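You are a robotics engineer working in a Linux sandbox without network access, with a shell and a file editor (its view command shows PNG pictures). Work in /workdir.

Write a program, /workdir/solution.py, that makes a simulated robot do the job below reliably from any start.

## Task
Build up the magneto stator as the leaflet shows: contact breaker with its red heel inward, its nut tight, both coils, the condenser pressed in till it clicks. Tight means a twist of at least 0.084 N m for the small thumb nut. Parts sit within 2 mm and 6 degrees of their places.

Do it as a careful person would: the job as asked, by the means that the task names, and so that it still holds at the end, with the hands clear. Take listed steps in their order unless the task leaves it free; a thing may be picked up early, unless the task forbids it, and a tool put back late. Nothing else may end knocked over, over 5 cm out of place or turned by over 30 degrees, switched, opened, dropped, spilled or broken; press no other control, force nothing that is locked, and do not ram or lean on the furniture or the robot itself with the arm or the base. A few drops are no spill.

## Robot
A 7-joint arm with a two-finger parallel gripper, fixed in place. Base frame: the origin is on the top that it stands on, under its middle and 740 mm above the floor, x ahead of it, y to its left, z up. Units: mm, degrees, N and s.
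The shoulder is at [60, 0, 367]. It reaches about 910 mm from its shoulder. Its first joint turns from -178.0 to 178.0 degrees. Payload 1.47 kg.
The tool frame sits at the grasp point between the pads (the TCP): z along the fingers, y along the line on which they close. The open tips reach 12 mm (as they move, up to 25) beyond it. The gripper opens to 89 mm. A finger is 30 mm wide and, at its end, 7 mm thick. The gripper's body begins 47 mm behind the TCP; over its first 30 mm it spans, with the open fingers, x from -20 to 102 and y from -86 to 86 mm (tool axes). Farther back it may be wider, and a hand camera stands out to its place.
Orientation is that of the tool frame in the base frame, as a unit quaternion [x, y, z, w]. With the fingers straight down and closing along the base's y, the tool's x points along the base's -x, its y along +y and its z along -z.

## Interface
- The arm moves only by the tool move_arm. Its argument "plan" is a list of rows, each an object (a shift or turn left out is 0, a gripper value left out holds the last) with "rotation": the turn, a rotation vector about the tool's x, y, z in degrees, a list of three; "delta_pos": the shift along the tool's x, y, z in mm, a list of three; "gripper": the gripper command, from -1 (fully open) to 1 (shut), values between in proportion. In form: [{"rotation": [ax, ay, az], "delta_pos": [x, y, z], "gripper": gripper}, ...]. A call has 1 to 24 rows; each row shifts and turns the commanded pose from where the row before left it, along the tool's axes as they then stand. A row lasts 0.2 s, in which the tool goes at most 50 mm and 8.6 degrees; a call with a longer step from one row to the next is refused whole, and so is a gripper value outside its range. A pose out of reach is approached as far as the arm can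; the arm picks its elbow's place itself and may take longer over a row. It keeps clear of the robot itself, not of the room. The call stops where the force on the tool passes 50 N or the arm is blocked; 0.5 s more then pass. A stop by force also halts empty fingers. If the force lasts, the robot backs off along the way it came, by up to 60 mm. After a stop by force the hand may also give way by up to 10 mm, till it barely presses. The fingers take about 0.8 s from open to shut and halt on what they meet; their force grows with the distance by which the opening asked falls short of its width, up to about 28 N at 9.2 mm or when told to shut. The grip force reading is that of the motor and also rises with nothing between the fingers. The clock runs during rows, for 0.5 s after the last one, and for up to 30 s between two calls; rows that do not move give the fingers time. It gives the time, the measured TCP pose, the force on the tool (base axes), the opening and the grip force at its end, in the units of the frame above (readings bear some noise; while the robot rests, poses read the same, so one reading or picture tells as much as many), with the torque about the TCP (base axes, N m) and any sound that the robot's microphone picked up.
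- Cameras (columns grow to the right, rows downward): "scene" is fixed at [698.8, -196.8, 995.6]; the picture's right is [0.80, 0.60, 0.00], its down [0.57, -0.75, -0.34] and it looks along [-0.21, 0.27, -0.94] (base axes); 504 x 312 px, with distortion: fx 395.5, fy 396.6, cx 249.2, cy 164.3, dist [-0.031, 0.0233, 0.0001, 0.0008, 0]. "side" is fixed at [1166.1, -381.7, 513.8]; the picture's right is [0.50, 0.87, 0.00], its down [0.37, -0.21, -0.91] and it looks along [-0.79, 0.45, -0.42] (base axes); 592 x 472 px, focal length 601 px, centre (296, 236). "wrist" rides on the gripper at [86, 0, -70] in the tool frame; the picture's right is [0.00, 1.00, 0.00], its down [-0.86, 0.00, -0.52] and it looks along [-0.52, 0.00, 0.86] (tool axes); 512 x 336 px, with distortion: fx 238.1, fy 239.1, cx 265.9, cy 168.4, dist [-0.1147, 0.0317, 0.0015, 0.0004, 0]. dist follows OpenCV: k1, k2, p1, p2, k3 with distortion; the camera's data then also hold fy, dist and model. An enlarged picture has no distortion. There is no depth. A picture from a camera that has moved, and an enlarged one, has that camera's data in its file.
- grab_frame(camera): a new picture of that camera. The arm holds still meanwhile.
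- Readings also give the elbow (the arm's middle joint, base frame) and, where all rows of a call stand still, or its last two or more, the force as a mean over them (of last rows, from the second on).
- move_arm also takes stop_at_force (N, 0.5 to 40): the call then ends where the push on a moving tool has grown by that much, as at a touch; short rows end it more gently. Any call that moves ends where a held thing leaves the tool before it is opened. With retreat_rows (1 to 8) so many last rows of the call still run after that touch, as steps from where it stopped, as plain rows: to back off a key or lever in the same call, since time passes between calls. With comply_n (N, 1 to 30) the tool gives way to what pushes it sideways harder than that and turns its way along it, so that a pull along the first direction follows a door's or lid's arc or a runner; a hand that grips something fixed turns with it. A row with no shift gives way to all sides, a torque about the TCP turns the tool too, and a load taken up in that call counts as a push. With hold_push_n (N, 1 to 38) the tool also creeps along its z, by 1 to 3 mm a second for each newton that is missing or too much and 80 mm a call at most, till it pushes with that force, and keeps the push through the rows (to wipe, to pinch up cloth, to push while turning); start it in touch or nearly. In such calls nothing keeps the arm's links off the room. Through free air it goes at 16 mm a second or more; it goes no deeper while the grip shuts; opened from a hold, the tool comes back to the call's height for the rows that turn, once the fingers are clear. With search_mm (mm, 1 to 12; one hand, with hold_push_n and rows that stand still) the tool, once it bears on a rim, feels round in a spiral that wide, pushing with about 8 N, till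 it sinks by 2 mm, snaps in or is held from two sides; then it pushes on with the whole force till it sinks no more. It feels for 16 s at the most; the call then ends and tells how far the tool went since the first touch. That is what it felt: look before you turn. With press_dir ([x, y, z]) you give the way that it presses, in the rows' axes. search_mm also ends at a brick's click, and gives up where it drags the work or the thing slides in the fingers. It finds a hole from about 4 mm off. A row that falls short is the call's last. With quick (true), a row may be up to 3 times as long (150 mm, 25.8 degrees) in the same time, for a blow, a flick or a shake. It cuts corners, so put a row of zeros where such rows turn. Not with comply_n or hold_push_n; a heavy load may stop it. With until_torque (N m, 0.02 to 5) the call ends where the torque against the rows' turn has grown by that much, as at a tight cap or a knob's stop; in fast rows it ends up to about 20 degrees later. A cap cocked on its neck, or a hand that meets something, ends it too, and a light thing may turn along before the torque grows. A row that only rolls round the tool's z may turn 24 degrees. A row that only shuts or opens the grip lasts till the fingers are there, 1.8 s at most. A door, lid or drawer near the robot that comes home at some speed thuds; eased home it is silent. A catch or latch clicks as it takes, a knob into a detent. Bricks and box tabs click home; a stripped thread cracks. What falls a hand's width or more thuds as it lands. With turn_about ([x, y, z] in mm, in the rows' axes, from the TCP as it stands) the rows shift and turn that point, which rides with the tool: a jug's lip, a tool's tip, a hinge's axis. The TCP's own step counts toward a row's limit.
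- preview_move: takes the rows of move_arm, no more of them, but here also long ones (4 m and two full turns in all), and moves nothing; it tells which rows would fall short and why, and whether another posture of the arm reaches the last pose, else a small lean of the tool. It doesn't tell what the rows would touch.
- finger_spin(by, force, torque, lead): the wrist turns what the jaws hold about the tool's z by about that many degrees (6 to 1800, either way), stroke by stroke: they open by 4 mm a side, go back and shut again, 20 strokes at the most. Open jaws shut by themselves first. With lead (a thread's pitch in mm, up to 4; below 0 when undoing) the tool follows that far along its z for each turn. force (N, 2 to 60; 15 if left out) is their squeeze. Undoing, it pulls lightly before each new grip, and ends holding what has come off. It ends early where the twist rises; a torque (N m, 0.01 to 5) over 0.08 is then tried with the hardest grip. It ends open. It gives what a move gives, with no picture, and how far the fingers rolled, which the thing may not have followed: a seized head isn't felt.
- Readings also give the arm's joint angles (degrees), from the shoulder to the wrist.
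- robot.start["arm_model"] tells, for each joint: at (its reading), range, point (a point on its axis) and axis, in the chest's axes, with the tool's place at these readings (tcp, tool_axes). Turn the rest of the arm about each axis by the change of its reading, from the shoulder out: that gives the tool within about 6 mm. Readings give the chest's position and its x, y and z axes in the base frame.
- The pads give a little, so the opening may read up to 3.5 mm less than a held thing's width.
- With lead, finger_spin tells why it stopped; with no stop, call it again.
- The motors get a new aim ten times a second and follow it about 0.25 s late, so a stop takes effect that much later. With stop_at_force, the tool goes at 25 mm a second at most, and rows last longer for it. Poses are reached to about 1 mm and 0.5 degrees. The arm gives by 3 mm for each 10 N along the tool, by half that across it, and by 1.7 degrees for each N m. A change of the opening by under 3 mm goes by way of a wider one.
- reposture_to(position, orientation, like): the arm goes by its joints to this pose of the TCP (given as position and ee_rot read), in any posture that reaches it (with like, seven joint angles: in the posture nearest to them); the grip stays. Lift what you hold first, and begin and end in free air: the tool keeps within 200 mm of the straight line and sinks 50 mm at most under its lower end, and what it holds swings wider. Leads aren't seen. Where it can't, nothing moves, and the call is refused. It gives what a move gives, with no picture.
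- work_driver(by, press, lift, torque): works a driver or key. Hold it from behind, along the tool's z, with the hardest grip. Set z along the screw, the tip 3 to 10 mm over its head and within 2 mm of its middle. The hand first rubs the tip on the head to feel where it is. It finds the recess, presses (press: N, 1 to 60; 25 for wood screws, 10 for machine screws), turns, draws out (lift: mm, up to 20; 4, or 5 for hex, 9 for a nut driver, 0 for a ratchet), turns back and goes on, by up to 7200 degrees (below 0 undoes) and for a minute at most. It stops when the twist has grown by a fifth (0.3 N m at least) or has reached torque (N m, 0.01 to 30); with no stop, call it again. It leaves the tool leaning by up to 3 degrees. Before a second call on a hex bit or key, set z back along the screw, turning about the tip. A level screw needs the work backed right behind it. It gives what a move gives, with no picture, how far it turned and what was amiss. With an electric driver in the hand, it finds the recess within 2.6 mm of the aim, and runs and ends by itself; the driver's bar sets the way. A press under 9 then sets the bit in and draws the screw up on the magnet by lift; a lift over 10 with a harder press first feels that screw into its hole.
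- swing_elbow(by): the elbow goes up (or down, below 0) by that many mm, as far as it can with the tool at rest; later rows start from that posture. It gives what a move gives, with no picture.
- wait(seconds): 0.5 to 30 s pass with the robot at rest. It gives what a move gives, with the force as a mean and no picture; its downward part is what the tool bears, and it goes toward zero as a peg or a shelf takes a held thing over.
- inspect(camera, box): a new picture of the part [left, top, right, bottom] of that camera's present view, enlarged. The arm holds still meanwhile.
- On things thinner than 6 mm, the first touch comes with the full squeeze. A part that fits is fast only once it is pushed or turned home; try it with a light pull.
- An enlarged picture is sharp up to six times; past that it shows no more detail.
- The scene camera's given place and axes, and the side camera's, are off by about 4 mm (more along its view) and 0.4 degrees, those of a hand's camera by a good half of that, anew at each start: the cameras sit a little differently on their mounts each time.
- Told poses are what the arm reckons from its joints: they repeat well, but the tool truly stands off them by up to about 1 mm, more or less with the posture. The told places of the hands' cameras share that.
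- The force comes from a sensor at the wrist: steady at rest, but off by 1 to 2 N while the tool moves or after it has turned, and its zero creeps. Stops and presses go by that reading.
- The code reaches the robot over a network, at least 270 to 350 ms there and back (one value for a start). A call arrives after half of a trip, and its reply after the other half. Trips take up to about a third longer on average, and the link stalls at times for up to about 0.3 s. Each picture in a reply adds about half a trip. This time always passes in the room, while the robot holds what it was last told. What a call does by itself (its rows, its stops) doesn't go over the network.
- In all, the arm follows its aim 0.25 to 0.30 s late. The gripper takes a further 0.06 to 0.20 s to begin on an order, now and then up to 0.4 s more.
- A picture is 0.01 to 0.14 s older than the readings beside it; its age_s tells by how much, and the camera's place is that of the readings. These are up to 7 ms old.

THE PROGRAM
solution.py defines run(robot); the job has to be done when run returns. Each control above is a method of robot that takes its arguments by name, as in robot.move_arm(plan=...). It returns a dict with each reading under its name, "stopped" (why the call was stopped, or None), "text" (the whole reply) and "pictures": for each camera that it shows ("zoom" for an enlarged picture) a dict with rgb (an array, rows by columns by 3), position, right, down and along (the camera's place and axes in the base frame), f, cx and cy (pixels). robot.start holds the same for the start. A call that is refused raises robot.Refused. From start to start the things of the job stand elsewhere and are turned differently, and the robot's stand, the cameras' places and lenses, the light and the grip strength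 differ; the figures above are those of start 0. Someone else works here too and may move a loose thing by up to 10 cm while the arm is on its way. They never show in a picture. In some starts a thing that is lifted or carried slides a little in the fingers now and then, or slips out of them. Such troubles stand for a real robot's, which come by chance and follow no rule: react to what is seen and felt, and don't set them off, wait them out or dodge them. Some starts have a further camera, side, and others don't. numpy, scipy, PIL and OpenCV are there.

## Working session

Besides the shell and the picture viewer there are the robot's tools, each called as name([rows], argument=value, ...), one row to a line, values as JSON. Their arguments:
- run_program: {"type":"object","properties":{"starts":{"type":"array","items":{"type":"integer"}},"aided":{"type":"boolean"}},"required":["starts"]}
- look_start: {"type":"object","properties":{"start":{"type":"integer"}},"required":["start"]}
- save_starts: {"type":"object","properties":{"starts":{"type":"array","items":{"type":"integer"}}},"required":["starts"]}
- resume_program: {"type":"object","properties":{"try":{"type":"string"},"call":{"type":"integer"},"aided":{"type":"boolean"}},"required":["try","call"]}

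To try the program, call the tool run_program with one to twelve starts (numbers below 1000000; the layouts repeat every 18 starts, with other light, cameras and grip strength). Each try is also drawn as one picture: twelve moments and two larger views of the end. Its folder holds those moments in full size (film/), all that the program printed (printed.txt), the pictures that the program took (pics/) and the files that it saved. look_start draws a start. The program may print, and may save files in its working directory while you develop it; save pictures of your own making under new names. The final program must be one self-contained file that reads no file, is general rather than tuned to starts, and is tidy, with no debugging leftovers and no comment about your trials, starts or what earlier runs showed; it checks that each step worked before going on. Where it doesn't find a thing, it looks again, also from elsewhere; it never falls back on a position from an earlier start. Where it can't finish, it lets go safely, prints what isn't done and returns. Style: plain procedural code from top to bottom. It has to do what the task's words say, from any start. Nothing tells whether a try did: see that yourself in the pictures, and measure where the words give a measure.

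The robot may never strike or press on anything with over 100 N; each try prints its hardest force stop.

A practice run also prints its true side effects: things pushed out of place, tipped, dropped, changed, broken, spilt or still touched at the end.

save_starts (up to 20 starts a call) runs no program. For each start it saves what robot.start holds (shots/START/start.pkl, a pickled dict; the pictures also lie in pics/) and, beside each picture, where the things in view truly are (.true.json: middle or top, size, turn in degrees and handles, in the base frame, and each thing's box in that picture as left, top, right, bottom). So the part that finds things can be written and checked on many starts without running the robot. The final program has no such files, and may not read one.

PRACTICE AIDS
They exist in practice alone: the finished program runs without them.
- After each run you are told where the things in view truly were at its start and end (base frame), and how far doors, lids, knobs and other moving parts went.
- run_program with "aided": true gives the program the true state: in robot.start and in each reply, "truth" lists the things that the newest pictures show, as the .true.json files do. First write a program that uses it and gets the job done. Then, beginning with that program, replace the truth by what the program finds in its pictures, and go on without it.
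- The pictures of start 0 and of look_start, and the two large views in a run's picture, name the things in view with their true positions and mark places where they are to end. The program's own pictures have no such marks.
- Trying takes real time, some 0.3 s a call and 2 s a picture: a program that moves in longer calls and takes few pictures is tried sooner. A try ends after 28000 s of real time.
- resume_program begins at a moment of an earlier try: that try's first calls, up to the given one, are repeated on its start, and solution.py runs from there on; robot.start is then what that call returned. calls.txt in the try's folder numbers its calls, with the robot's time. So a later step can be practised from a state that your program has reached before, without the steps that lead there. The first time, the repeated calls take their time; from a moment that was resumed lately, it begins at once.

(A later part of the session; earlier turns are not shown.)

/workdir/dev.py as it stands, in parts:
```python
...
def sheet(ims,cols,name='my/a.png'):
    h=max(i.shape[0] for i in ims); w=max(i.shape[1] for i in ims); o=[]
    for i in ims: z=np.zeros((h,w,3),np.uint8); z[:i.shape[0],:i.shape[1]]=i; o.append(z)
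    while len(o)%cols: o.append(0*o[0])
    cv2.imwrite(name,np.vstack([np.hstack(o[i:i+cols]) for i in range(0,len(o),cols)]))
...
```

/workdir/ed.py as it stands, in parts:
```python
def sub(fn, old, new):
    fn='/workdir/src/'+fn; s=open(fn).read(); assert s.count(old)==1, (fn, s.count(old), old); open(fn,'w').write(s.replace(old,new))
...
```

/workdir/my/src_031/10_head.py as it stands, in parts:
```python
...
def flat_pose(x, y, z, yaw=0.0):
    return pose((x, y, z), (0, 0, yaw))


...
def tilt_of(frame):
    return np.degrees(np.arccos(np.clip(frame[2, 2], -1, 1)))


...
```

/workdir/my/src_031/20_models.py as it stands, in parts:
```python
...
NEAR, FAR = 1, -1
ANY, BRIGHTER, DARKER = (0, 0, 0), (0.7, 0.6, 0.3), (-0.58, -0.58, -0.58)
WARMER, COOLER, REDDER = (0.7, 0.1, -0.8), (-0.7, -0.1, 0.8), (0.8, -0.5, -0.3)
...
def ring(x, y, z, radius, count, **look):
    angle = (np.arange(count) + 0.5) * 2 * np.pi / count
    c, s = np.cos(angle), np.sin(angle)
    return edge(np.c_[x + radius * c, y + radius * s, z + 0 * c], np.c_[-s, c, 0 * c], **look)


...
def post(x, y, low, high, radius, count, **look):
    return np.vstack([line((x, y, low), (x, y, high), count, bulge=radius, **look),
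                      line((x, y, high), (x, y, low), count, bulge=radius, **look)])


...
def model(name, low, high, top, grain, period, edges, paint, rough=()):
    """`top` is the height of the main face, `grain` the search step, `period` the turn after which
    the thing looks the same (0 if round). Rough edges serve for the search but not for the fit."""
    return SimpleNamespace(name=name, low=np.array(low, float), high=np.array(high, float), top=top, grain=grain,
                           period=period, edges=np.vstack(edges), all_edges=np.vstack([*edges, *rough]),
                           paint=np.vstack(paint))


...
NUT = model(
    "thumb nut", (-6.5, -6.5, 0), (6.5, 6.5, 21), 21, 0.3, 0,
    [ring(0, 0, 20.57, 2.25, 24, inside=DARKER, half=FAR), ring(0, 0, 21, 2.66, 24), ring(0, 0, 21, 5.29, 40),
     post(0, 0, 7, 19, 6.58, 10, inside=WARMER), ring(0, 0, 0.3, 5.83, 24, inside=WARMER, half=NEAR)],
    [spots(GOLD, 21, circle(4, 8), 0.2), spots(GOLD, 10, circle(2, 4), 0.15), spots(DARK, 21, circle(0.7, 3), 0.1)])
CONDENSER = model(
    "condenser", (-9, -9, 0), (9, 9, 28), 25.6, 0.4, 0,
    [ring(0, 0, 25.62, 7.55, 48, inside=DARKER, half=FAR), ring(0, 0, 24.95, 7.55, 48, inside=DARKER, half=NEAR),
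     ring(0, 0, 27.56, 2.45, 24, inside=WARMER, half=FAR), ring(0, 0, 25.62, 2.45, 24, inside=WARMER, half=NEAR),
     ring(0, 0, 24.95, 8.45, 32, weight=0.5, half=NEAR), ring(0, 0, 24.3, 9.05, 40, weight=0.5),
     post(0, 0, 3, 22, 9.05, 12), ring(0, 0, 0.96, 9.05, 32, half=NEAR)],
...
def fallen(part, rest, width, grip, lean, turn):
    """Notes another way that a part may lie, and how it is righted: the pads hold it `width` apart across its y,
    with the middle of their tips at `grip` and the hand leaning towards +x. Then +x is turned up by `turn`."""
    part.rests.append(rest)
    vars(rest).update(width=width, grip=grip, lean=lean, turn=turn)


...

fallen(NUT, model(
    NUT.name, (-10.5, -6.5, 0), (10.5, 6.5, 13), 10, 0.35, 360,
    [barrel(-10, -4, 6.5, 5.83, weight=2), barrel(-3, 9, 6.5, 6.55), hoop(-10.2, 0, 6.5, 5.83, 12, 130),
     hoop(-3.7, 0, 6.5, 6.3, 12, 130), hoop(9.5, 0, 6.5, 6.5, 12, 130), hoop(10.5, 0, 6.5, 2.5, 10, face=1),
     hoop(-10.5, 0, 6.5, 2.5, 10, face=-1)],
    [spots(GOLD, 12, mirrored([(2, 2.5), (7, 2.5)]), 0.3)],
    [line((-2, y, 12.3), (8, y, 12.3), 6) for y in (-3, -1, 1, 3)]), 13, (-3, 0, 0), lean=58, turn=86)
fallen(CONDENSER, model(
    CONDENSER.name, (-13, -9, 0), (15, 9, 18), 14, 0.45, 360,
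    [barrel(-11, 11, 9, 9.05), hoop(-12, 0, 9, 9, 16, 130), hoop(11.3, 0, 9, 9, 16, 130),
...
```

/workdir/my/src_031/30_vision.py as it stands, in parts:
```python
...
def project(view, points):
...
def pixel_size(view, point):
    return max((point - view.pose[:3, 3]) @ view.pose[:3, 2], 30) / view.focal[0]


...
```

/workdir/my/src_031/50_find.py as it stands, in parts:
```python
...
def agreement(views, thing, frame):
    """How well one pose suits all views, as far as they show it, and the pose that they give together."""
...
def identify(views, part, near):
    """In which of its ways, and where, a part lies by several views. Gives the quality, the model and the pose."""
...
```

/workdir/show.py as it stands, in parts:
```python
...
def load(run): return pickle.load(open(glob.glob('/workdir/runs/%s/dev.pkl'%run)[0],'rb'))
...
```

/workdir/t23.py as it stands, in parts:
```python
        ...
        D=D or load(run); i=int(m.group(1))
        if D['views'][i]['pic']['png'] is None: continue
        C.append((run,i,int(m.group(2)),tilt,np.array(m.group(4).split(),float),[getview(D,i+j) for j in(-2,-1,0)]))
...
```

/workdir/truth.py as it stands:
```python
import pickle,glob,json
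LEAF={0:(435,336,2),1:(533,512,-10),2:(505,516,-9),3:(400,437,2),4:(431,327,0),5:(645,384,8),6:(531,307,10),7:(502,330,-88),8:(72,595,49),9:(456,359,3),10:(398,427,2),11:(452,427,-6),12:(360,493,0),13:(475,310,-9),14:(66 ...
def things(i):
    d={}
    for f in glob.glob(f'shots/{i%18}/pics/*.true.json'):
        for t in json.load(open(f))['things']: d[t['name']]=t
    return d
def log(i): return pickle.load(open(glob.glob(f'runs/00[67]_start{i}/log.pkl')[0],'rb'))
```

```bash
cd /workdir && cat src/40_arm.py src/90_dev.py src/97_drop.py show.py t10.py
```

```text
# ---------------------------------------------------------------- the arm

# What is known in this run: the last reply, the commanded pose, where things lie, what is held.
now = SimpleNamespace()

DOWN = pose(turn=(180, 0, 0))
FULLY_OPEN = 88.8


class Trouble(Exception):
    """A step did not work, and may be tried again."""


class Refusal(Trouble):
    """The robot would not make a move."""


def known(thing):
    return thing.name in now.lies


def lies(thing):
    return now.lies[thing.name][1]


def seat_of(part):
    return lies(PLATE) @ part.seat


def known_parts():
    """Each part whose place is known, as (model, pose)."""
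    loose = [now.lies[part.name] for part in PARTS if known(part)]
    return loose + [(part, seat_of(part)) for part in PARTS if part.name in now.placed and known(PLATE)]


def remember(thing, frame):
    now.lies[thing.name] = (thing, flat_pose(*frame[:3, 3], yaw_of(frame) if thing.period else 0))


def lose(thing, near):
    """Notes that a thing has to be searched for, near that pose."""
    now.lies.pop(thing.name, None)
    now.placed.discard(thing.name)
    now.lost_near[thing.name] = flat_pose(*near[:2, 3], 0, yaw_of(near))


def ask(name, **arguments):
    try:
        return getattr(now.robot, name)(**arguments)
    except now.robot.Refused as refusal:
        raise Refusal(f"{name} was refused: {refusal}")


def command(name, **arguments):
    """Has the robot act, and heeds what it felt and heard meanwhile."""
    now.reply = ask(name, **arguments)
    if now.held and "left the tool" in (now.reply["stopped"] or ""):
        now.aim = tool()
        raise Trouble(f"the {now.held[0].name} has slipped out of the fingers")
    sounds = now.reply["text"].partition("heard:")[2].partition("\n")[0]
    now.clicked = "snap" in sounds or now.clicked and "pop" not in sounds
    return now.reply


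def tool():
    """The measured pose of the tool."""
    frame = pose(now.reply["position"])
    frame[:3, :3] = Rotation.from_quat(now.reply["ee_rot"]).as_matrix()
    return frame


def tip_reach(opening):
    """How far the finger tips stand beyond the TCP."""
    return np.interp(opening, (0, 20, 31, 45, 60, 75, FULLY_OPEN), (24.5, 25, 24.5, 23, 20.5, 16.5, 12))


def lifted(frame, height):
    """A pose of the tool so much higher: drawn back along the fingers, unless they lean far over."""
    way = -frame[:3, 2] if tilt_of(frame @ DOWN) < 29 else UP
    return pose(max(height, 0) * way / way[2]) @ frame


def swing(goal, joints, splits=2):
    """Takes the tool to a pose by its joints, in shorter legs if need be. Tells whether it got there unstopped."""
    try:
        stopped = command("reposture_to", position=goal[:3, 3].tolist(), like=list(map(float, joints)),
                          orientation=Rotation.from_matrix(goal[:3, :3]).as_quat().tolist())["stopped"]
    except Refusal:
        if not splits:
            raise
        halfway = np.add(now.reply["joint angles"], joints) / 2
        return swing(chain(halfway)[0], halfway, splits - 1) and swing(goal, joints, splits - 1)
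    command("wait", seconds=0.5)
    now.aim = tool() if stopped else goal
    return not stopped


def glide(goal, step=40.0, **options):
    """Takes the tool straight to a pose in rows of at most `step`. Tells whether it got there unstopped."""
    start, way, turn = now.aim, goal[:3, 3] - now.aim[:3, 3], turn_of(inv(now.aim) @ goal)
    count = int(np.ceil(max(norm(way) / step, norm(turn) / 6, 1)))
    rows = [{"delta_pos": ((start @ pose(turn=turn * i / count))[:3, :3].T @ way / count).tolist(),
             "rotation": (turn / count).tolist()} for i in range(count)]
    now.aim = goal
    for first in range(0, count, 24):
        reply = command("move_arm", plan=rows[first:first + 24], **options)
        if reply["stopped"]:
            share = (tool()[:3, 3] - start[:3, 3]) @ way / max(way @ way, 0.01)
            now.aim = pose(share * way) @ start @ pose(turn=np.clip(share, 0, 1) * turn)
            return False
        if "out of reach" in reply["text"]:
            swing(tool(), reply["joint angles"])
            return False
    return True


def follow(way, step, **options):
    return all(glide(frame, step, **options) for frame in way)


def set_fingers(opening):
    """Opens to that width, or shuts with the full force at 0. Gives the opening reached."""
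    command("move_arm", plan=[{"gripper": float(np.clip(1 - 2 * opening / FULLY_OPEN, -1, 1))}, {}, {}])
    return now.reply["opening"]


def chain(joints):
    """The tool's pose at these joint angles, and each joint's axis and a point on it."""
    arm, frame, axes, points = now.arm, now.chest, [], []
    for angle, axis, point in zip(joints - np.array(arm["at"]), unit(np.array(arm["axis"])), np.array(arm["point"])):
        axes.append(frame[:3, :3] @ axis)
        points.append(carry(frame, point))
        turn = np.eye(4)
        turn[:3, :3] = cv2.Rodrigues(np.radians(angle) * axis)[0]
        turn[:3, 3] = point - turn[:3, :3] @ point
        frame = frame @ turn
    end = pose(arm["tcp"])
    end[:3, :3] = np.array(arm["tool_axes"]).T
    return frame @ end, np.array(axes), np.array(points)


def posture(goal):
    """Joint angles for a pose with the elbow up and no joint near its end, or None."""
    away = goal[:2, 3] - now.shoulder[:2]
    bearing, out = np.degrees(np.arctan2(away[1], away[0])), ramp(norm(away), 200, 700)
    free, ranges = [0, 1, 3, 4, 5, 6], np.array(now.arm["range"])
    for swivel in (0, 15, -15, 30, -30):
        joints = np.array([bearing, 55 * out, swivel, 165 - 95 * out, 0, 20 + 30 * out, bearing - yaw_of(goal)])
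        for _ in range(20):
            frame, axes, points = chain(joints)
            error = np.r_[goal[:3, 3] - frame[:3, 3], 5 * turn_of(goal @ inv(frame))]
            if norm(error) < 0.5:
                break
            slope = np.hstack([np.radians(np.cross(axes, frame[:3, 3] - points)), 5 * axes])[free].T
            joints[free] += np.clip(np.linalg.solve(slope.T @ slope + 0.01 * np.eye(6), slope.T @ error), -20, 20)
        joints[6] = (joints[6] + 180) % 360 - 180
        within = (joints > ranges[:, 0] + 3) & (joints < ranges[:, 1] - 3)
        if norm(error) >= 0.5 or joints[3] < 40 or not within[:6].all():
            return None
        if within[6]:
            return joints
    return None


# ---------------------------------------------------------------- keeping clear

# The robot's own stand as solids: its slab, its foot and leg, the arm's column and a mast.
STAND = [((-135, -130, 65), (135, 220, 100), 0, 8), ((0, 0, 0), (0, 0, 3), 112, 2), ((0, 0, 0), (0, 0, 65), 80, 5),
         ((60, 0, 65), (60, 0, 420), 65, 15), ((-100, 180, 65), (-100, 180, 1000), 40, 15)]
SLAB = (np.eye(4), *np.array(STAND[0][:2]))


def box_points(low, high, spacing):
    ticks = [np.linspace(a, b, int(np.ceil((b - a) / spacing)) + 1) for a, b in zip(low, high)]
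    points = np.stack(np.meshgrid(*ticks), -1).reshape(-1, 3)
    return points[((points == low) | (points == high)).any(1)]


def finger_boxes(opening):
    """Both fingers, each as a thin tip, a thicker middle and its links, in the tool's axes."""
    tip, inner = tip_reach(opening), opening / 2
    boxes = []
    for thickness, low, high in ((8, tip - 5, tip), (13, -5, tip - 5), (18, -25, -5)):
        boxes += [(np.array([-15, inner, low]), np.array([15, inner + thickness, high])),
                  (np.array([-15, -inner - thickness, low]), np.array([15, -inner, high]))]
    return boxes


def lowest_finger(frame, opening):
    """The height of the fingers' lowest corner with the tool in that pose."""
    return min(carry(frame, box_corners(*box))[:, 2].min() for box in finger_boxes(opening))


@cache
def hand_points(opening):
    """Points all over the fingers, the gripper's body, the wrist and the camera, in the tool's axes."""
    links = 66 + max(0, opening - 31) * 0.35
    body = [((-15, -links, -60), (15, links, -33)), ((-27, -51, -100), (27, 51, -47)),
            ((-45, -51, -280), (45, 51, -100)), ((-57, -17, -120), (0, 17, -80)), ((20, -22, -125), (105, 22, -55))]
    return np.vstack([box_points(low, high, 6) for low, high in finger_boxes(opening)]
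                     + [box_points(low, high, 16) for low, high in body])


def obstacles(without=None, finely=False):
    """Boxes as (pose, low, high, rounding about z, the gap to keep)."""
    boxes = [(np.eye(4), *solid) for solid in (*STAND, ((-2000, -2000, -500), (2000, 2000, 0), 0, 2))]
    boxes += [(board, BOARD.low, BOARD.high, 0, 2) for board in now.boards] + list(now.holders.values())
    if known(LEAFLET):
        boxes.append((lies(LEAFLET) @ LEAFLET_FACE, (-215, 0, -60), (215, 305, 0), 0, 25))
    if known(PLATE):
        boxes += [(lies(PLATE), *solid) for solid in (PLATE.solids if finely else [(PLATE.low, PLATE.high, 0, 5)])]
    return boxes + [(frame, thing.low, thing.high, 0, 5) for thing, frame in known_parts() if thing.name != without]


def crowding(points, boxes):
    """How near the points come to the boxes: 0 if they keep all gaps, 1 if they just touch one box."""
    total, bounds = 0.0, box_corners(points.min(0), points.max(0))
    for frame, low, high, rounding, gap in boxes:
        corners = (bounds - frame[:3, 3]) @ frame[:3, :3]
        if max(*(low - corners.max(0)), *(corners.min(0) - high)) < gap + rounding:
            local = (points - frame[:3, 3]) @ frame[:3, :3]
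            x, y, z = np.maximum(low - local, local - high).T
            beside = np.hypot(x.clip(0), y.clip(0)) + np.minimum(np.maximum(x, y), 0) - rounding
            total += max(0, 1 - np.maximum(beside, z).min() / gap) ** 2
    return total


def moving_points():
    """Points of the hand and of what it holds, in the tool's axes."""
    points = hand_points(now.reply["opening"])
    if not now.held:
        return points
    thing, in_hand = now.held
    return np.vstack([points, carry(in_hand, box_points(thing.low, thing.high, 8))])


def way_up(at, height, points, floor=BOARD_TOP):
    """The poses by which the tool rises from `at`.

    What is under the stand's slab is first drawn out sideways, a little higher than `floor`.
    """
    low, high = np.array(SLAB[1:])[:, :2] + ((-12,), (12,))
    points = carry(at, points)
    under = points[(points[:, 2] < 65) & ((low < points[:, :2]) & (points[:, :2] < high)).all(1)]
    if not len(under):
        return [at, lifted(at, height)]
    least, most = under.min(0), under.max(0)
    out = pose(min((high[0] - least[0], 0, 0), (0, high[1] - least[1], 0), (0, low[1] - most[1], 0), key=norm))
    afloat = raised(at, max(0, floor + 4 - points[:, 2].min()))
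    return [at, afloat, out @ afloat, out @ lifted(at, height)]


def travel(goal):
    """Takes the tool through free air to a pose, over a higher way where the direct one is not clear."""
    points = moving_points()
    boxes = obstacles(now.held and now.held[0].name)
    allowed = 0.04 + 1.1 * max(crowding(carry(end, points), boxes) for end in (now.aim, goal))
    for height in (0, 40, 100, 180, 260):
        start, end = (lifted(frame, min(height, 340 - frame[2, 3])) for frame in (now.aim, goal))
        first, last = posture(start) if height else np.array(now.reply["joint angles"]), posture(end)
        if first is None or last is None:
            continue
        way = [chain(first + share * (last - first))[0] for share in np.linspace(0, 1, 25)]
        if max(crowding(carry(frame, points), boxes) for frame in way) <= allowed:
            break
    else:
        raise Trouble("no clear way")
    if (height and not glide(start)) or not swing(end, last) or (height and not glide(goal)):
        raise Trouble("stopped on the way")

# ================================================================ development only
import pickle as _pickle, time as _time, traceback as _tb, re as _re
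np.set_printoptions(precision=2, suppress=True, linewidth=200)
_log, _fits, _views = [], [], []
def vec(T): return np.r_[T[:3, 3], turn_of(T)]
def note(*a): _log.append('[v%d] ' % (len(_views) - 1) + ' '.join('%.2f' % v if isinstance(v, float) else str(v) for v in a))
_command = command
def command(name, **k):
    if len(_log) > 4000: raise RuntimeError('dev: too long')
    r = _command(name, **k)
    extra = ' / '.join(l for l in r['text'].split('\n') if not _re.match(r'(time|position|ee_rot|wrist_force|ft_torque|opening|finger_force|joint angles|elbow|chest \w+|truth|joints allow.*|mean force|stopped.*):', l))[:420]
    _log.append('  > %s%s t%.0f p%s F%s Tz%s op%.1f/%.0f %s %s' % (name[:6], len(k.get('plan', '')) or '', r['time'], r['position'], r['wrist_force'], r['ft_torque'][2], r['opening'], r['finger_force'], r['stopped'] or '', extra))
    return r
_make_view = make_view
_last = [None]
def _settle():
    if _last[0] is not None: _views[-1]['pose'] = _last[0].pose
def make_view(picture, *a, **k):
    _settle(); v = _last[0] = _make_view(picture, *a, **k); v.index = len(_views)
    pic = dict(picture); pic['png'] = cv2.imencode('.png', np.asarray(pic.pop('rgb'), np.uint8))[1] if len(_views) < 600 else None
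    _views.append(dict(pic=pic, blocks=v.blocks, tool=tool(), held=now.held and (now.held[0].name, now.held[1]), opening=now.reply['opening'], truth=now.reply.get('truth')))
    if len(_views) % 25 == 0: open('dev.txt', 'w').write('\n'.join(_log))
    return v
_fit = fit
def fit(view, thing, frame, prior, *a):
    r = _fit(view, thing, frame, prior, *a)
    if len(_fits) < 30000: _fits.append((view.index, thing.name, r[1], r[0], prior))
    return r
_run = run
def run(robot):
    t0 = _time.process_time(); w0 = _time.time()
    try: _run(robot)
    except Exception: _log.append(_tb.format_exc()); print(_tb.format_exc()[-500:])
    _settle()
    open('dev.txt', 'w').write('\n'.join(_log) + '\ncpu %.1f wall %.0f\n' % (_time.process_time() - t0, _time.time() - w0)); _pickle.dump(dict(views=_views, fits=_fits), open('dev.pkl', 'wb'))
_get_clear = get_clear
def get_clear():
    _get_clear()
    if left_to_do():
        look("scene"); look("wrist")
        note("TRUTH", [(t['name'][:9], t['centre'], t['yaw'], t['tilt']) for t in now.reply.get('truth') or [] if 'stator' not in t['name']])

_rng = None
def truth_of(part):
    for t in now.reply.get('truth') or []:
        if part.name in t['name']: return t
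def drop(part):
    """Lets the held part fall at a random point of the carry."""
    global _rng
    _rng = _rng or np.random.default_rng(int(abs(lies(PLATE)[0, 3]) * 1000))
    now.seat_yaw = 0
    goal = over_seat(CARRYING - part.seat[2, 3]); start = now.aim
    if (part is NUT or part is BREAKER) and _rng.random() < 0.75:
        mid = pose((goal[:3, 3] - start[:3, 3]) * _rng.uniform(0, 0.7)) @ start
        for yaw in _rng.permutation([0, 90, 180, 270]):
            at = flat_pose(*mid[:2, 3], 110 + 30 * (part is BREAKER), yaw) @ pose(turn=(0, -(55 if part is NUT else 80), 0)) @ DOWN
            j = posture(at)
            if j is not None and j[5] > 10 and crowding(carry(at, hand_points(40)), obstacles()) == 0:
                travel(at); now.held = None; set_fingers(part.width + 12); command('wait', seconds=1)
                travel(vantage(*at[:2, 3], 150, 0)); return
    way, turn = goal[:3, 3] - start[:3, 3], turn_of(inv(start) @ goal)
    count = int(np.ceil(norm(way) / 24)); turn = turn * min(1, 7 * count / norm(turn))
    rows = [{"delta_pos": ((start @ pose(turn=turn * i / count))[:3, :3].T @ way / count).tolist(), "rotation": (turn / count).tolist()} for i in range(count)]
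    k = int(_rng.integers(0, count - 1))
    rows[k]['gripper'] = 1 - 2 * (part.width + 8) / FULLY_OPEN
    now.held = None
    command('move_arm', plan=rows[:min(k + 4, 24)]); command('wait', seconds=1); now.aim = tool()
_pick_up, _dropped = pick_up, set()
def pick_up(part):
    _pick_up(part)
    if part.name not in _dropped:
        _dropped.add(part.name); held = now.held; drop(part); set_fingers(0); now.held = held
        raise Trouble('dev drop')
_examine = examine
def examine(part, near):
    r = _examine(part, near); command('wait', seconds=0.5); t = truth_of(part)
    note('IS', part.name, t and (t['centre'], t['yaw'], t['tilt']), r and carry(lies(part), (now.lies[part.name][0].low + now.lies[part.name][0].high) / 2))
    return r
_mount = mount
def mount(part):
    if part is NUT and part.name in _dropped and QUICK:
        pick_up(part); put_on(part); now.done.add(part.name)
    else: _mount(part)
QUICK = True
# show.py run fit-indices... : draws fits of a run
import sys
from dev import *
MOD={m.name:m for m in (PLATE,BREAKER,NUT,CONDENSER,IGNITION,LIGHTING,BOARD,LEAFLET)}
def load(run): return pickle.load(open(glob.glob('/workdir/runs/%s/dev.pkl'%run)[0],'rb'))
def getview(D,i):
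    d=D['views'][i]
    if 'rgb' not in d['pic']: d['pic']['rgb']=cv2.imdecode(d['pic']['png'],1)
    v=make_view(d['pic'],blocks=d['blocks']); v.pose=d['pose']; return v
if __name__=='__main__':
    D=load(sys.argv[1]); ims=[]
    for a in sys.argv[2:]:
        if ':' in a: r,a=a.split(':'); D=load(r)
        if a[0]=='v': ims.append(draw(getview(D,int(a[1:])),[],1,a)); continue
        best={}
        for i,n,T,q,_ in D['fits']:
            if i==int(a) and q>=best.get(n,(0,))[0]: best[n]=(q,T)
        ims.append(draw(getview(D,int(a)),[(MOD[n],T) for n,(q,T) in best.items()],1,a+' '+' '.join('%s %.2f'%(n[:6],q) for n,(q,T) in best.items())))
    sheet(ims,3)
from dev import *
s=pickle.load(open('shots/0/start.pkl','rb')); now.arm=s['arm_model']; now.chest=pose(s['chest position']); now.shoulder=carry(now.chest,now.arm['point'][0])
if __name__=='__main__':
  for a,b in (([64.5,46.5,0,150,56.6,-47,21.6],[32,51.8,0,91.7,-56.8,50.5,130]),([13.5,57.2,0,81.8,-25,26,-126],[9.2,65.4,0,60.2,17,68.5,43.5])):
    a,b=np.array(a),np.array(b); P=np.array([chain(a+s*(b-a))[0][:3,3] for s in np.linspace(0,1,11)]); print(P.round().T)
```

```bash
cd /workdir && sed -i "s/\['pic'\]\['png'\] is None/['pic'].get('png',1) is None/" t23.py && timeout 500 python3 t23.py; ls -la /tmp/nut.pkl; cat dev.py
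```

```text
40 62 [('start0', 55, 1, 90), ('start0', 62, 0, 0), ('start10', 72, 1, 90), ('start10', 78, 1, 90), ('start10', 88, 0, 0), ('start15', 76, 0, 0), ('start6', 69, 0, 0), ('start55', 35, 1, -1), ('start55', 41, 1, -1), ('start55', 50, 1, -1), ('start55', 56, 1, -1), ('start55', 64, 0, -1), ('start67', 32, 1, -1), ('start67', 38, 0, -1), ('start2019', 47, 0, -1), ('start2019', 57, 1, -1), ('start2019', 69, 0, -1), ('start2024', 33, 0, -1), ('start1', 40, 1, 90), ('start1', 46, 1, 90), ('start1', 54, 1, 90), ('start1', 62, 1, 90), ('start1', 72, 0, 180), ('start13', 88, 0, 0), ('start16', 78, 0, 180), ('start16', 101, 0, 180), ('start16', 126, 0, 180), ('start2', 78, 1, 90), ('start2', 94, 1, 90), ('start2', 101, 1, 90), ('start2', 107, 1, 90), ('start2', 114, 0, 0), ('start4', 41, 0, 0), ('start4', 51, 1, 90), ('start4', 57, 1, 90), ('start4', 67, 0, 0), ('start8', 62, 1, 90), ('start8', 72, 1, 90), ('start8', 78, 1, 90), ('start8', 84, 0, 0)]
-rw-r--r-- 1 agent agent 372893137 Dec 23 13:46 /tmp/nut.pkl
import glob,pickle,time,cv2,numpy as np
from truth import *
for f in sorted(glob.glob('/workdir/src/[1-8]*.py')): exec(compile(open(f).read(),f,'exec'))
np.set_printoptions(precision=2,suppress=True,linewidth=170)
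NAMES={'stator plate':PLATE,'contact breaker':BREAKER,'small thumb nut':NUT,'condenser':CONDENSER,'ignition coil':IGNITION,'lighting coil':LIGHTING}
def true_pose(t):
    n=t['name']; c=t['centre']; z=t['foot_top_z'][0]
    if 'coil' in n: return flat_pose(c[0],c[1],z,t['yaw']+90)@flat_pose(0,3,0)
    if n=='contact breaker': return flat_pose(c[0],c[1],z,t['yaw'])@flat_pose(0,-4,0)
    return flat_pose(c[0],c[1],z,t['yaw'])
def draw(view,items,k=1,txt=''):
    im=cv2.resize(np.clip(view.rgb,0,255).astype(np.uint8)[...,::-1].copy(),None,fx=k,fy=k,interpolation=cv2.INTER_CUBIC)
    for thing,T in items:
        p,t=placed_edges(view,facing_camera(view,thing.all_edges,T),T); s=in_sight(view,p); f=slice(None)
        for u,ok in zip((project(view,p[f])+.5)*k-.5,s[f]):
            if abs(u).max()<5000: cv2.circle(im,tuple(int(v) for v in np.round(u*8)),6,(0,255,0) if ok else (0,0,255),-1,cv2.LINE_AA,3)
    cv2.putText(im,txt,(3,14),0,.45,(255,0,255),1); return im
def sheet(ims,cols,name='my/a.png'):
    h=max(i.shape[0] for i in ims); w=max(i.shape[1] for i in ims); o=[]
    for i in ims: z=np.zeros((h,w,3),np.uint8); z[:i.shape[0],:i.shape[1]]=i; o.append(z)
    while len(o)%cols: o.append(0*o[0])
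    cv2.imwrite(name,np.vstack([np.hstack(o[i:i+cols]) for i in range(0,len(o),cols)]))
def vec(T): return np.r_[T[:3,3],turn_of(T)]
```

```bash
cd /workdir && cat > t24.py <<'E'
from t10 import *
import dev
dev.note=lambda *a:None
C,H=pickle.load(open('/tmp/nut.pkl','rb'))
ims=[]
def crop(v,P,half=14):
    u=project(v,P); px=pixel_size(v,P); h=int(half/px); x,y=np.round(u).astype(int)
    im=np.clip(v.rgb,0,255).astype(np.uint8)[max(0,y-h):y+h,max(0,x-h):x+h,::-1]
    return cv2.resize(im,(200,200),interpolation=cv2.INTER_CUBIC),px
for run,i,k,tilt,p,V in C:
    if k==0 and (tilt==180 or run in('032_start2','032_start4','032_start8','032_start13')):
        for v in V:
            im,px=crop(v,p[:3]+(0,0,11),17); im=im.copy(); cv2.putText(im,'%s %d %.2f'%(run[4:],tilt,px),(3,12),0,.4,(255,0,255),1); ims.append(im)
sheet(ims,6)
E
python3 t24.py
```

```text
(no output)
```

View /workdir/my/a.png

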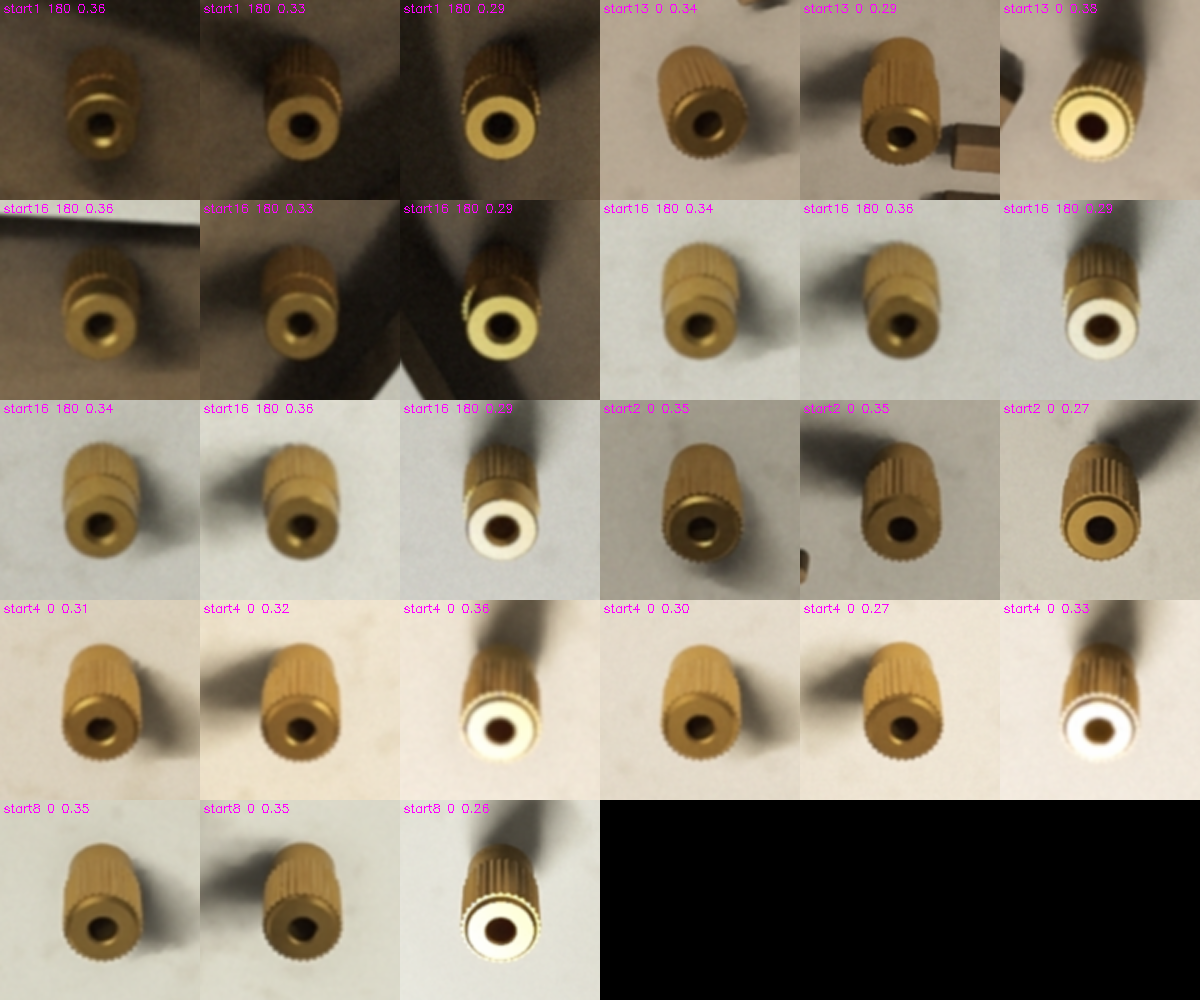

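```bash
cd /workdir && cat > t25.py <<'E'
from t10 import *
import dev
dev.note=lambda *a:None
C,H=pickle.load(open('/tmp/nut.pkl','rb'))
def M(top=5.4,bore=3.0,sh=13.8,foot=.8,rim=True,w=1):
    e=[ring(0,0,21,bore,24,inside=DARKER),ring(0,0,21,top,40),ring(0,0,sh,5.83,24,half=NEAR),post(0,0,2,13.5,6.58,10,inside=WARMER),post(0,0,15,20,5.83,5,inside=WARMER,weight=w),ring(0,0,foot,6.4,24,inside=WARMER,half=NEAR)]
    if rim: e.append(ring(0,0,20.6,5.83,24,half=FAR,weight=w))
    return model(NUT.name,NUT.low,NUT.high,21,0.3,30,e,[NUT.paint])
def U(w=1):
    return model(NUT.name,NUT.low,NUT.high,21,0.3,0,[NUT.edges,ring(0,0,19.8,6.5,24,half=FAR,weight=w)],[NUT.paint])
Ms=[NUT,U(),M(rim=False),M(),M(w=2)]
for run,i,k,tilt,p,V in C:
    if k==0:
        o=[]
        for m in Ms:
            T=flat_pose(*p[:3])
            q,T2=agreement(V,m,T); o.append(q)
        print(run,i,tilt,np.array(o))
E
python3 t25.py
```

```text
024_start0 62 0 [0.75 0.76 0.62 0.63 0.63]
024_start10 88 0 [0.78 0.79 0.67 0.68 0.69]
024_start15 76 0 [0.79 0.79 0.63 0.65 0.62]
024_start6 69 0 [0.75 0.75 0.59 0.6  0.61]
025_start55 64 -1 [0.77 0.78 0.65 0.67 0.66]
029_start67 38 -1 [0.76 0.76 0.58 0.59 0.59]
030_start2019 47 -1 [0.83 0.84 0.67 0.7  0.69]
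030_start2019 69 -1 [0.76 0.77 0.62 0.63 0.64]
030_start2024 33 -1 [0.84 0.84 0.69 0.7  0.7 ]
032_start1 72 180 [0.74 0.72 0.76 0.77 0.78]
032_start13 88 0 [0.78 0.78 0.61 0.62 0.63]
032_start16 78 180 [0.7  0.68 0.76 0.75 0.75]
032_start16 101 180 [0.7  0.7  0.75 0.76 0.76]
032_start16 126 180 [0.72 0.71 0.75 0.75 0.75]
032_start2 114 0 [0.8  0.81 0.67 0.69 0.68]
032_start4 41 0 [0.77 0.75 0.61 0.62 0.63]
032_start4 67 0 [0.75 0.74 0.59 0.6  0.59]
032_start8 84 0 [0.76 0.76 0.62 0.63 0.63]
```

```bash
cd /workdir && cat > t25.py <<'E'
from t10 import *
import dev
dev.note=lambda *a:None
C,H=pickle.load(open('/tmp/nut.pkl','rb'))
C=[c for c in C if c[2]==0]; del H
def M(top=5.4,bore=3.0,sh=13.8,foot=.8,rim=5.83,rimz=20.6,w=1,inner=0,wt=1,wb=1,ws=1,wf=1,shr=5.83,wp=1):
    e=[ring(0,0,21,bore,24,inside=DARKER,weight=wb),ring(0,0,21,top,40,weight=wt),ring(0,0,sh,shr,24,half=NEAR,weight=ws),post(0,0,2,13.5,6.58,10,inside=WARMER,weight=wp),post(0,0,15,20,5.83,5,inside=WARMER,weight=w),ring(0,0,foot,6.4,24,inside=WARMER,half=NEAR,weight=wf)]
    if rim: e.append(ring(0,0,rimz,rim,24,half=FAR,weight=w))
    if inner: e.append(ring(0,0,20.4,inner,24,half=FAR,inside=DARKER))
    return model(NUT.name,NUT.low,NUT.high,21,0.3,30,e,[NUT.paint])
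base=np.array([agreement(V,NUT,flat_pose(*p[:3]))[0] for run,i,k,tilt,p,V in C]); invd=np.array([c[3]==180 for c in C])
def ev(**k):
    m=M(**k); q=np.array([agreement(V,m,flat_pose(*p[:3]))[0] for run,i,k,tilt,p,V in C])-base
    return np.array([q[invd].min(),q[invd].mean(),q[~invd].mean(),q[~invd].max()])
np.set_printoptions(precision=3)
for k,vals in dict(top=(5.3,5.5,5.7),bore=(2.8,3.15),sh=(13.2,14.4),foot=(.4,1.4),rim=(5.7,5.95),inner=(2.3,2.5),wt=(0.3,2),wb=(.01,2),ws=(.01,2),wf=(.01,2),shr=(6.2,6.5),wp=(.01,2),w=(2,3)).items():
    for v in vals: e=ev(**{k:v}); print(k,v,e,round(e[1]-e[2],3))
print(ev())
E
python3 t25.py
```

```text
top 5.3 [ 0.015  0.03  -0.136 -0.102] 0.166
top 5.5 [ 0.038  0.05  -0.129 -0.1  ] 0.18
top 5.7 [ 0.03   0.048 -0.15  -0.114] 0.198
bore 2.8 [ 0.034  0.05  -0.116 -0.083] 0.166
bore 3.15 [ 0.012  0.027 -0.154 -0.121] 0.18
sh 13.2 [ 0.029  0.04  -0.135 -0.101] 0.175
sh 14.4 [ 0.026  0.044 -0.134 -0.101] 0.178
foot 0.4 [ 0.026  0.042 -0.136 -0.101] 0.178
foot 1.4 [ 0.031  0.045 -0.135 -0.101] 0.18
rim 5.7 [ 0.032  0.05  -0.133 -0.1  ] 0.183
rim 5.95 [ 0.024  0.04  -0.141 -0.107] 0.181
inner 2.3 [ 0.026  0.038 -0.12  -0.091] 0.158
inner 2.5 [ 0.005  0.018 -0.137 -0.105] 0.156
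wt 0.3 [-0.002  0.024 -0.165 -0.131] 0.189
wt 2 [ 0.017  0.052 -0.103 -0.064] 0.155
wb 0.01 [ 0.033  0.053 -0.104 -0.07 ] 0.156
wb 2 [ 0.02   0.04  -0.149 -0.109] 0.189
ws 0.01 [ 0.034  0.048 -0.101 -0.067] 0.149
ws 2 [ 0.027  0.041 -0.163 -0.127] 0.204
wf 0.01 [ 0.004  0.038 -0.132 -0.099] 0.17
wf 2 [ 0.021  0.039 -0.135 -0.098] 0.174
shr 6.2 [ 0.02   0.033 -0.134 -0.099] 0.168
shr 6.5 [ 0.014  0.034 -0.132 -0.095] 0.166
wp 0.01 [ 0.031  0.056 -0.152 -0.104] 0.209
wp 2 [ 0.011  0.038 -0.117 -0.092] 0.155
w 2 [ 0.031  0.045 -0.136 -0.095] 0.181
w 3 [ 0.03   0.049 -0.134 -0.092] 0.183
[ 0.03   0.043 -0.135 -0.101]
```

```bash
cd /workdir && python3 - <<'E'
from ed import *
sub('20_models.py','''fallen(CONDENSER, model(
''','''fallen(NUT, model(
    NUT.name, NUT.low, NUT.high, 21, 0.3, 30,
    [ring(0, 0, 21, 2.95, 24, inside=DARKER), ring(0, 0, 21, 5.5, 40), ring(0, 0, 20.6, 5.75, 24, half=FAR),
     post(0, 0, 15, 20, 5.83, 5, inside=WARMER), ring(0, 0, 14, 5.83, 24, half=NEAR),
     post(0, 0, 2, 13.5, 6.58, 6, inside=WARMER), ring(0, 0, 1.2, 6.4, 24, inside=WARMER, half=NEAR)],
    [NUT.paint]), 13, (2, 0, 8), lean=25, turn=55)
fallen(CONDENSER, model(
''')
sub('20_models.py','''fallen(NUT, model(
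    NUT.name, (-10.5,''','''# The nut on its side, the nut on its head, the condenser on its side, the breaker on its face.
fallen(NUT, model(
    NUT.name, (-10.5,''')
E
cat > t26.py <<'E'
from t10 import *
import dev
C,H=pickle.load(open('/tmp/nut.pkl','rb')); del H
last=[None]
def nt(*a): last[0]=a
dev.note=nt
for run,i,k,tilt,p,V in C:
    t=time.time(); q,rest,T=identify(V,NUT,flat_pose(*p[:3])); L=last[0][2]
    print(run[4:],i,'was',k,tilt,'->',[x is rest for x in NUT.rests].index(True),round(q,2),[max(b for a,b in L if a==j) for j in range(3)],round(tilt_of(T)),round(time.time()-t,1))
E
python3 t26.py
```

```text
start0 55 was 1 90 -> 1 0.73 [0.35, 0.73, 0.37] 0 4.5
start0 62 was 0 0 -> 0 0.75 [0.75, 0.28, 0.63] 0 3.3
start10 72 was 1 90 -> 1 0.61 [0.33, 0.61, 0.33] 0 4.3
start10 78 was 1 90 -> 1 0.75 [0.43, 0.75, 0.4] 0 4.5
start10 88 was 0 0 -> 0 0.78 [0.78, 0.3, 0.69] 0 3.5
start15 76 was 0 0 -> 0 0.79 [0.79, 0.33, 0.65] 0 3.5
start6 69 was 0 0 -> 0 0.76 [0.76, 0.36, 0.61] 0 3.4
start55 35 was 1 -1 -> 1 0.68 [0.29, 0.68, 0.31] 0 4.5
start55 41 was 1 -1 -> 1 0.71 [0.3, 0.71, 0.31] 0 4.5
start55 50 was 1 -1 -> 1 0.49 [0.4, 0.49, 0.42] 0 4.5
start55 56 was 1 -1 -> 1 0.77 [0.43, 0.77, 0.44] 0 4.5
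start55 64 was 0 -1 -> 0 0.77 [0.77, 0.29, 0.68] 0 3.5
start67 32 was 1 -1 -> 1 0.71 [0.3, 0.71, 0.28] 0 5.0
start67 38 was 0 -1 -> 0 0.76 [0.76, 0.32, 0.61] 0 3.9
start2019 47 was 0 -1 -> 0 0.84 [0.84, 0.31, 0.69] 0 4.1
start2019 57 was 1 -1 -> 1 0.78 [0.49, 0.78, 0.43] 0 5.4
start2019 69 was 0 -1 -> 0 0.77 [0.77, 0.31, 0.65] 0 4.1
start2024 33 was 0 -1 -> 0 0.83 [0.83, 0.32, 0.7] 0 4.1
start1 40 was 1 90 -> 1 0.72 [0.36, 0.72, 0.36] 0 5.1
start1 46 was 1 90 -> 1 0.81 [0.46, 0.81, 0.44] 0 4.9
start1 54 was 1 90 -> 1 0.81 [0.45, 0.81, 0.45] 0 5.1
start1 62 was 1 90 -> 1 0.75 [0.35, 0.75, 0.37] 0 5.1
start1 72 was 0 180 -> 2 0.79 [0.74, 0.37, 0.79] 0 5.7
start13 88 was 0 0 -> 0 0.78 [0.78, 0.31, 0.64] 0 4.0
start16 78 was 0 180 -> 2 0.77 [0.7, 0.35, 0.77] 0 5.7
start16 101 was 0 180 -> 2 0.77 [0.71, 0.3, 0.77] 0 5.8
start16 126 was 0 180 -> 2 0.76 [0.73, 0.29, 0.76] 0 6.0
start2 78 was 1 90 -> 1 0.78 [0.44, 0.78, 0.42] 0 4.8
start2 94 was 1 90 -> 1 0.68 [0.24, 0.68, 0.48] 0 5.3
start2 101 was 1 90 -> 1 0.72 [0.4, 0.72, 0.41] 0 5.1
start2 107 was 1 90 -> 1 0.79 [0.38, 0.79, 0.4] 0 5.4
start2 114 was 0 0 -> 0 0.8 [0.8, 0.3, 0.68] 0 3.9
start4 41 was 0 0 -> 0 0.77 [0.77, 0.29, 0.63] 0 4.0
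start4 51 was 1 90 -> 1 0.71 [0.34, 0.71, 0.33] 0 5.1
start4 57 was 1 90 -> 1 0.76 [0.33, 0.76, 0.43] 0 5.1
start4 67 was 0 0 -> 0 0.74 [0.74, 0.33, 0.59] 0 3.9
start8 62 was 1 90 -> 1 0.74 [0.32, 0.74, 0.28] 0 5.3
start8 72 was 1 90 -> 1 0.74 [0.35, 0.74, 0.33] 0 5.2
start8 78 was 1 90 -> 1 0.77 [0.43, 0.77, 0.44] 0 5.2
start8 84 was 0 0 -> 0 0.76 [0.76, 0.29, 0.64] 0 3.7
```

```bash
cd /workdir; grep -n "missed\|grip contact\|IS contact\|examine contact" runs/032_start2/dev.txt | cut -c1-200 | head -40; n=$(grep -n "missed" runs/032_start2/dev.txt | head -1 | cut -d: -f1); sed -n "$((n-16)),$((n+3))p" runs/032_start2/dev.txt | cut -c1-220
```

```text
21:[v8] grip contact breaker 4.35 (4, True, 0, 36, array([  54.,   13.,    0.,  162.,   24.,    8., -151.]))
27:[v10] grip contact breaker 4.13 (4, True, 0, 36, array([  53.,   13.,    0.,  163.,   24.,    8., -153.]))
53:[v19] examine contact breaker 0 0.92 [361.72 195.53   0.07   0.     0.    42.43]
56:[v20] IS contact breaker ([359.0, 199.0, 5.0], 42.0, 0) [359.19 198.3    5.07]
57:[v20] grip contact breaker 47.72 (17, True, 0, 36, array([ 32.,  25.,   0., 145., -93.,  13.,  81.]))
65:[v20] TROUBLE the fingers have missed the contact breaker
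79:[v27] examine contact breaker 0 0.90 [367.89 188.21   0.1    0.     0.    50.65]
82:[v28] IS contact breaker ([365.0, 191.0, 5.0], 51.0, 0) [364.99 190.59   5.1 ]
83:[v28] grip contact breaker 58.87 (16, True, 0, 36, array([  29.,   25.,    0.,  145.,  -87.,   13., -116.]))
91:[v28] TROUBLE the fingers have missed the contact breaker
105:[v35] examine contact breaker 0 0.91 [370.25 182.3    0.09   0.     0.    63.22]
108:[v36] IS contact breaker ([367.0, 184.0, 5.0], 63.0, 0) [366.9  183.99   5.09]
109:[v36] grip contact breaker 76.27 (17, True, 0, 36, array([ 46.,  29.,   0., 158.,  33., -22., -49.]))
117:[v36] TROUBLE the fingers have missed the contact breaker
131:[v43] examine contact breaker 0 0.91 [375.32 177.21   0.09   0.     0.    83.48]
134:[v44] IS contact breaker ([371.0, 177.0, 5.0], 84.0, 0) [371.6  177.64   5.09]
135:[v44] grip contact breaker 106.92 (17, True, 0, 36, array([ 34.,  29.,   0., 161.,   8., -26., -57.]))
143:[v44] TROUBLE the fingers have missed the contact breaker
157:[v51] examine contact breaker 0 0.87 [382.12 176.88   0.     0.     0.   112.2 ]
160:[v52] IS contact breaker ([379.0, 175.0, 5.0], 112.0, 0) [378.65 175.47   5.  ]
161:[v52] grip contact breaker 86.61 (0, False, 0, np.float64(42.0), array([ 29.,  26.,   0., 149.,  -0.,   5.,   7.]))
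187:[v57] examine contact breaker 0 0.89 [616.15 218.74  19.93   0.     0.   116.96]
190:[v58] IS contact breaker ([613.0, 217.0, 25.0], 117.0, 0) [612.81 217.04  24.93]
191:[v58] grip contact breaker 0.25 (0, True, 0, 36, array([ 21.,  48.,   0.,  96.,   0.,  36., -96.]))
  > wait t89 p[362.1, 194.8, 124.6] F[-1.5, -2.1, 1.2] Tz0.02 op60.0/0  
  > repost t92 p[361.8, 195.2, 125.0] F[0.2, -0.9, 0.7] Tz-0.01 op60.0/0  
  > wait t94 p[361.8, 195.3, 125.0] F[0.2, -0.7, 0.7] Tz0.0 op60.0/0  
[v19] identify contact breaker [(0, 0.92), (0, 0.63), (0, 0.92), (0, 0.63), (1, 0.22), (1, 0.16), (1, 0.23), (1, 0.21), (2, 0.22), (2, 0.23), (2, 0.2), (2, 0.18), (3, 0.21), (3, 0.17), (3, 0.33), (3, 0.17), (4, 0.2), (4,
[v19] examine contact breaker 0 0.92 [361.72 195.53   0.07   0.     0.    42.43]
[v20] spot stator plate 120 0.67 [452.08 175.16  -0.58  -0.15  -0.11 112.03]
  > wait t108 p[361.8, 195.3, 125.0] F[0.1, -0.8, 0.8] Tz0.0 op60.0/0  
[v20] IS contact breaker ([359.0, 199.0, 5.0], 42.0, 0) [359.19 198.3    5.07]
[v20] grip contact breaker 47.72 (17, True, 0, 36, array([ 32.,  25.,   0., 145., -93.,  13.,  81.]))
  > repost t113 p[327.9, 207.7, 112.4] F[-0.9, -2.8, 2.1] Tz0.14 op60.0/0  
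  > wait t115 p[328.0, 207.8, 112.4] F[-0.9, -2.9, 2.0] Tz0.14 op60.0/0  
  > move_a3 t117 p[328.0, 207.8, 112.4] F[-0.9, -2.9, 2.2] Tz0.15 op36.0/0  
  > move_a1 t118 p[328.0, 207.8, 112.4] F[-0.8, -2.9, 2.2] Tz0.14 op36.0/0  
  > move_a17 t122 p[351.3, 199.6, 34.2] F[0.2, 0.1, -0.4] Tz0.01 op36.0/0  
  > move_a3 t124 p[351.1, 199.6, 34.2] F[-0.1, 0.0, -0.2] Tz0.01 op0.0/23  
  > move_a3 t126 p[351.1, 199.6, 34.1] F[0.1, 0.2, 0.1] Tz0.0 op36.0/0  
[v20] TROUBLE the fingers have missed the contact breaker
  > move_a9 t129 p[326.9, 207.1, 115.0] F[0.0, 0.3, -0.3] Tz0.0 op36.0/0  
[v22] TRUTH [('ignition ', [153.0, 247.0, 30.0], 113.0, 0), ('lighting ', [711.0, 306.0, 30.0], -3.0, 0), ('contact b', [365.0, 191.0, 5.0], 51.0, 0), ('small thu', [250.0, 285.0, 31.0], -6.0, 0), ('condenser', [671.0, 2
  > move_a3 t132 p[327.1, 207.2, 114.8] F[0.0, 0.3, 0.0] Tz-0.01 op60.0/0  
```

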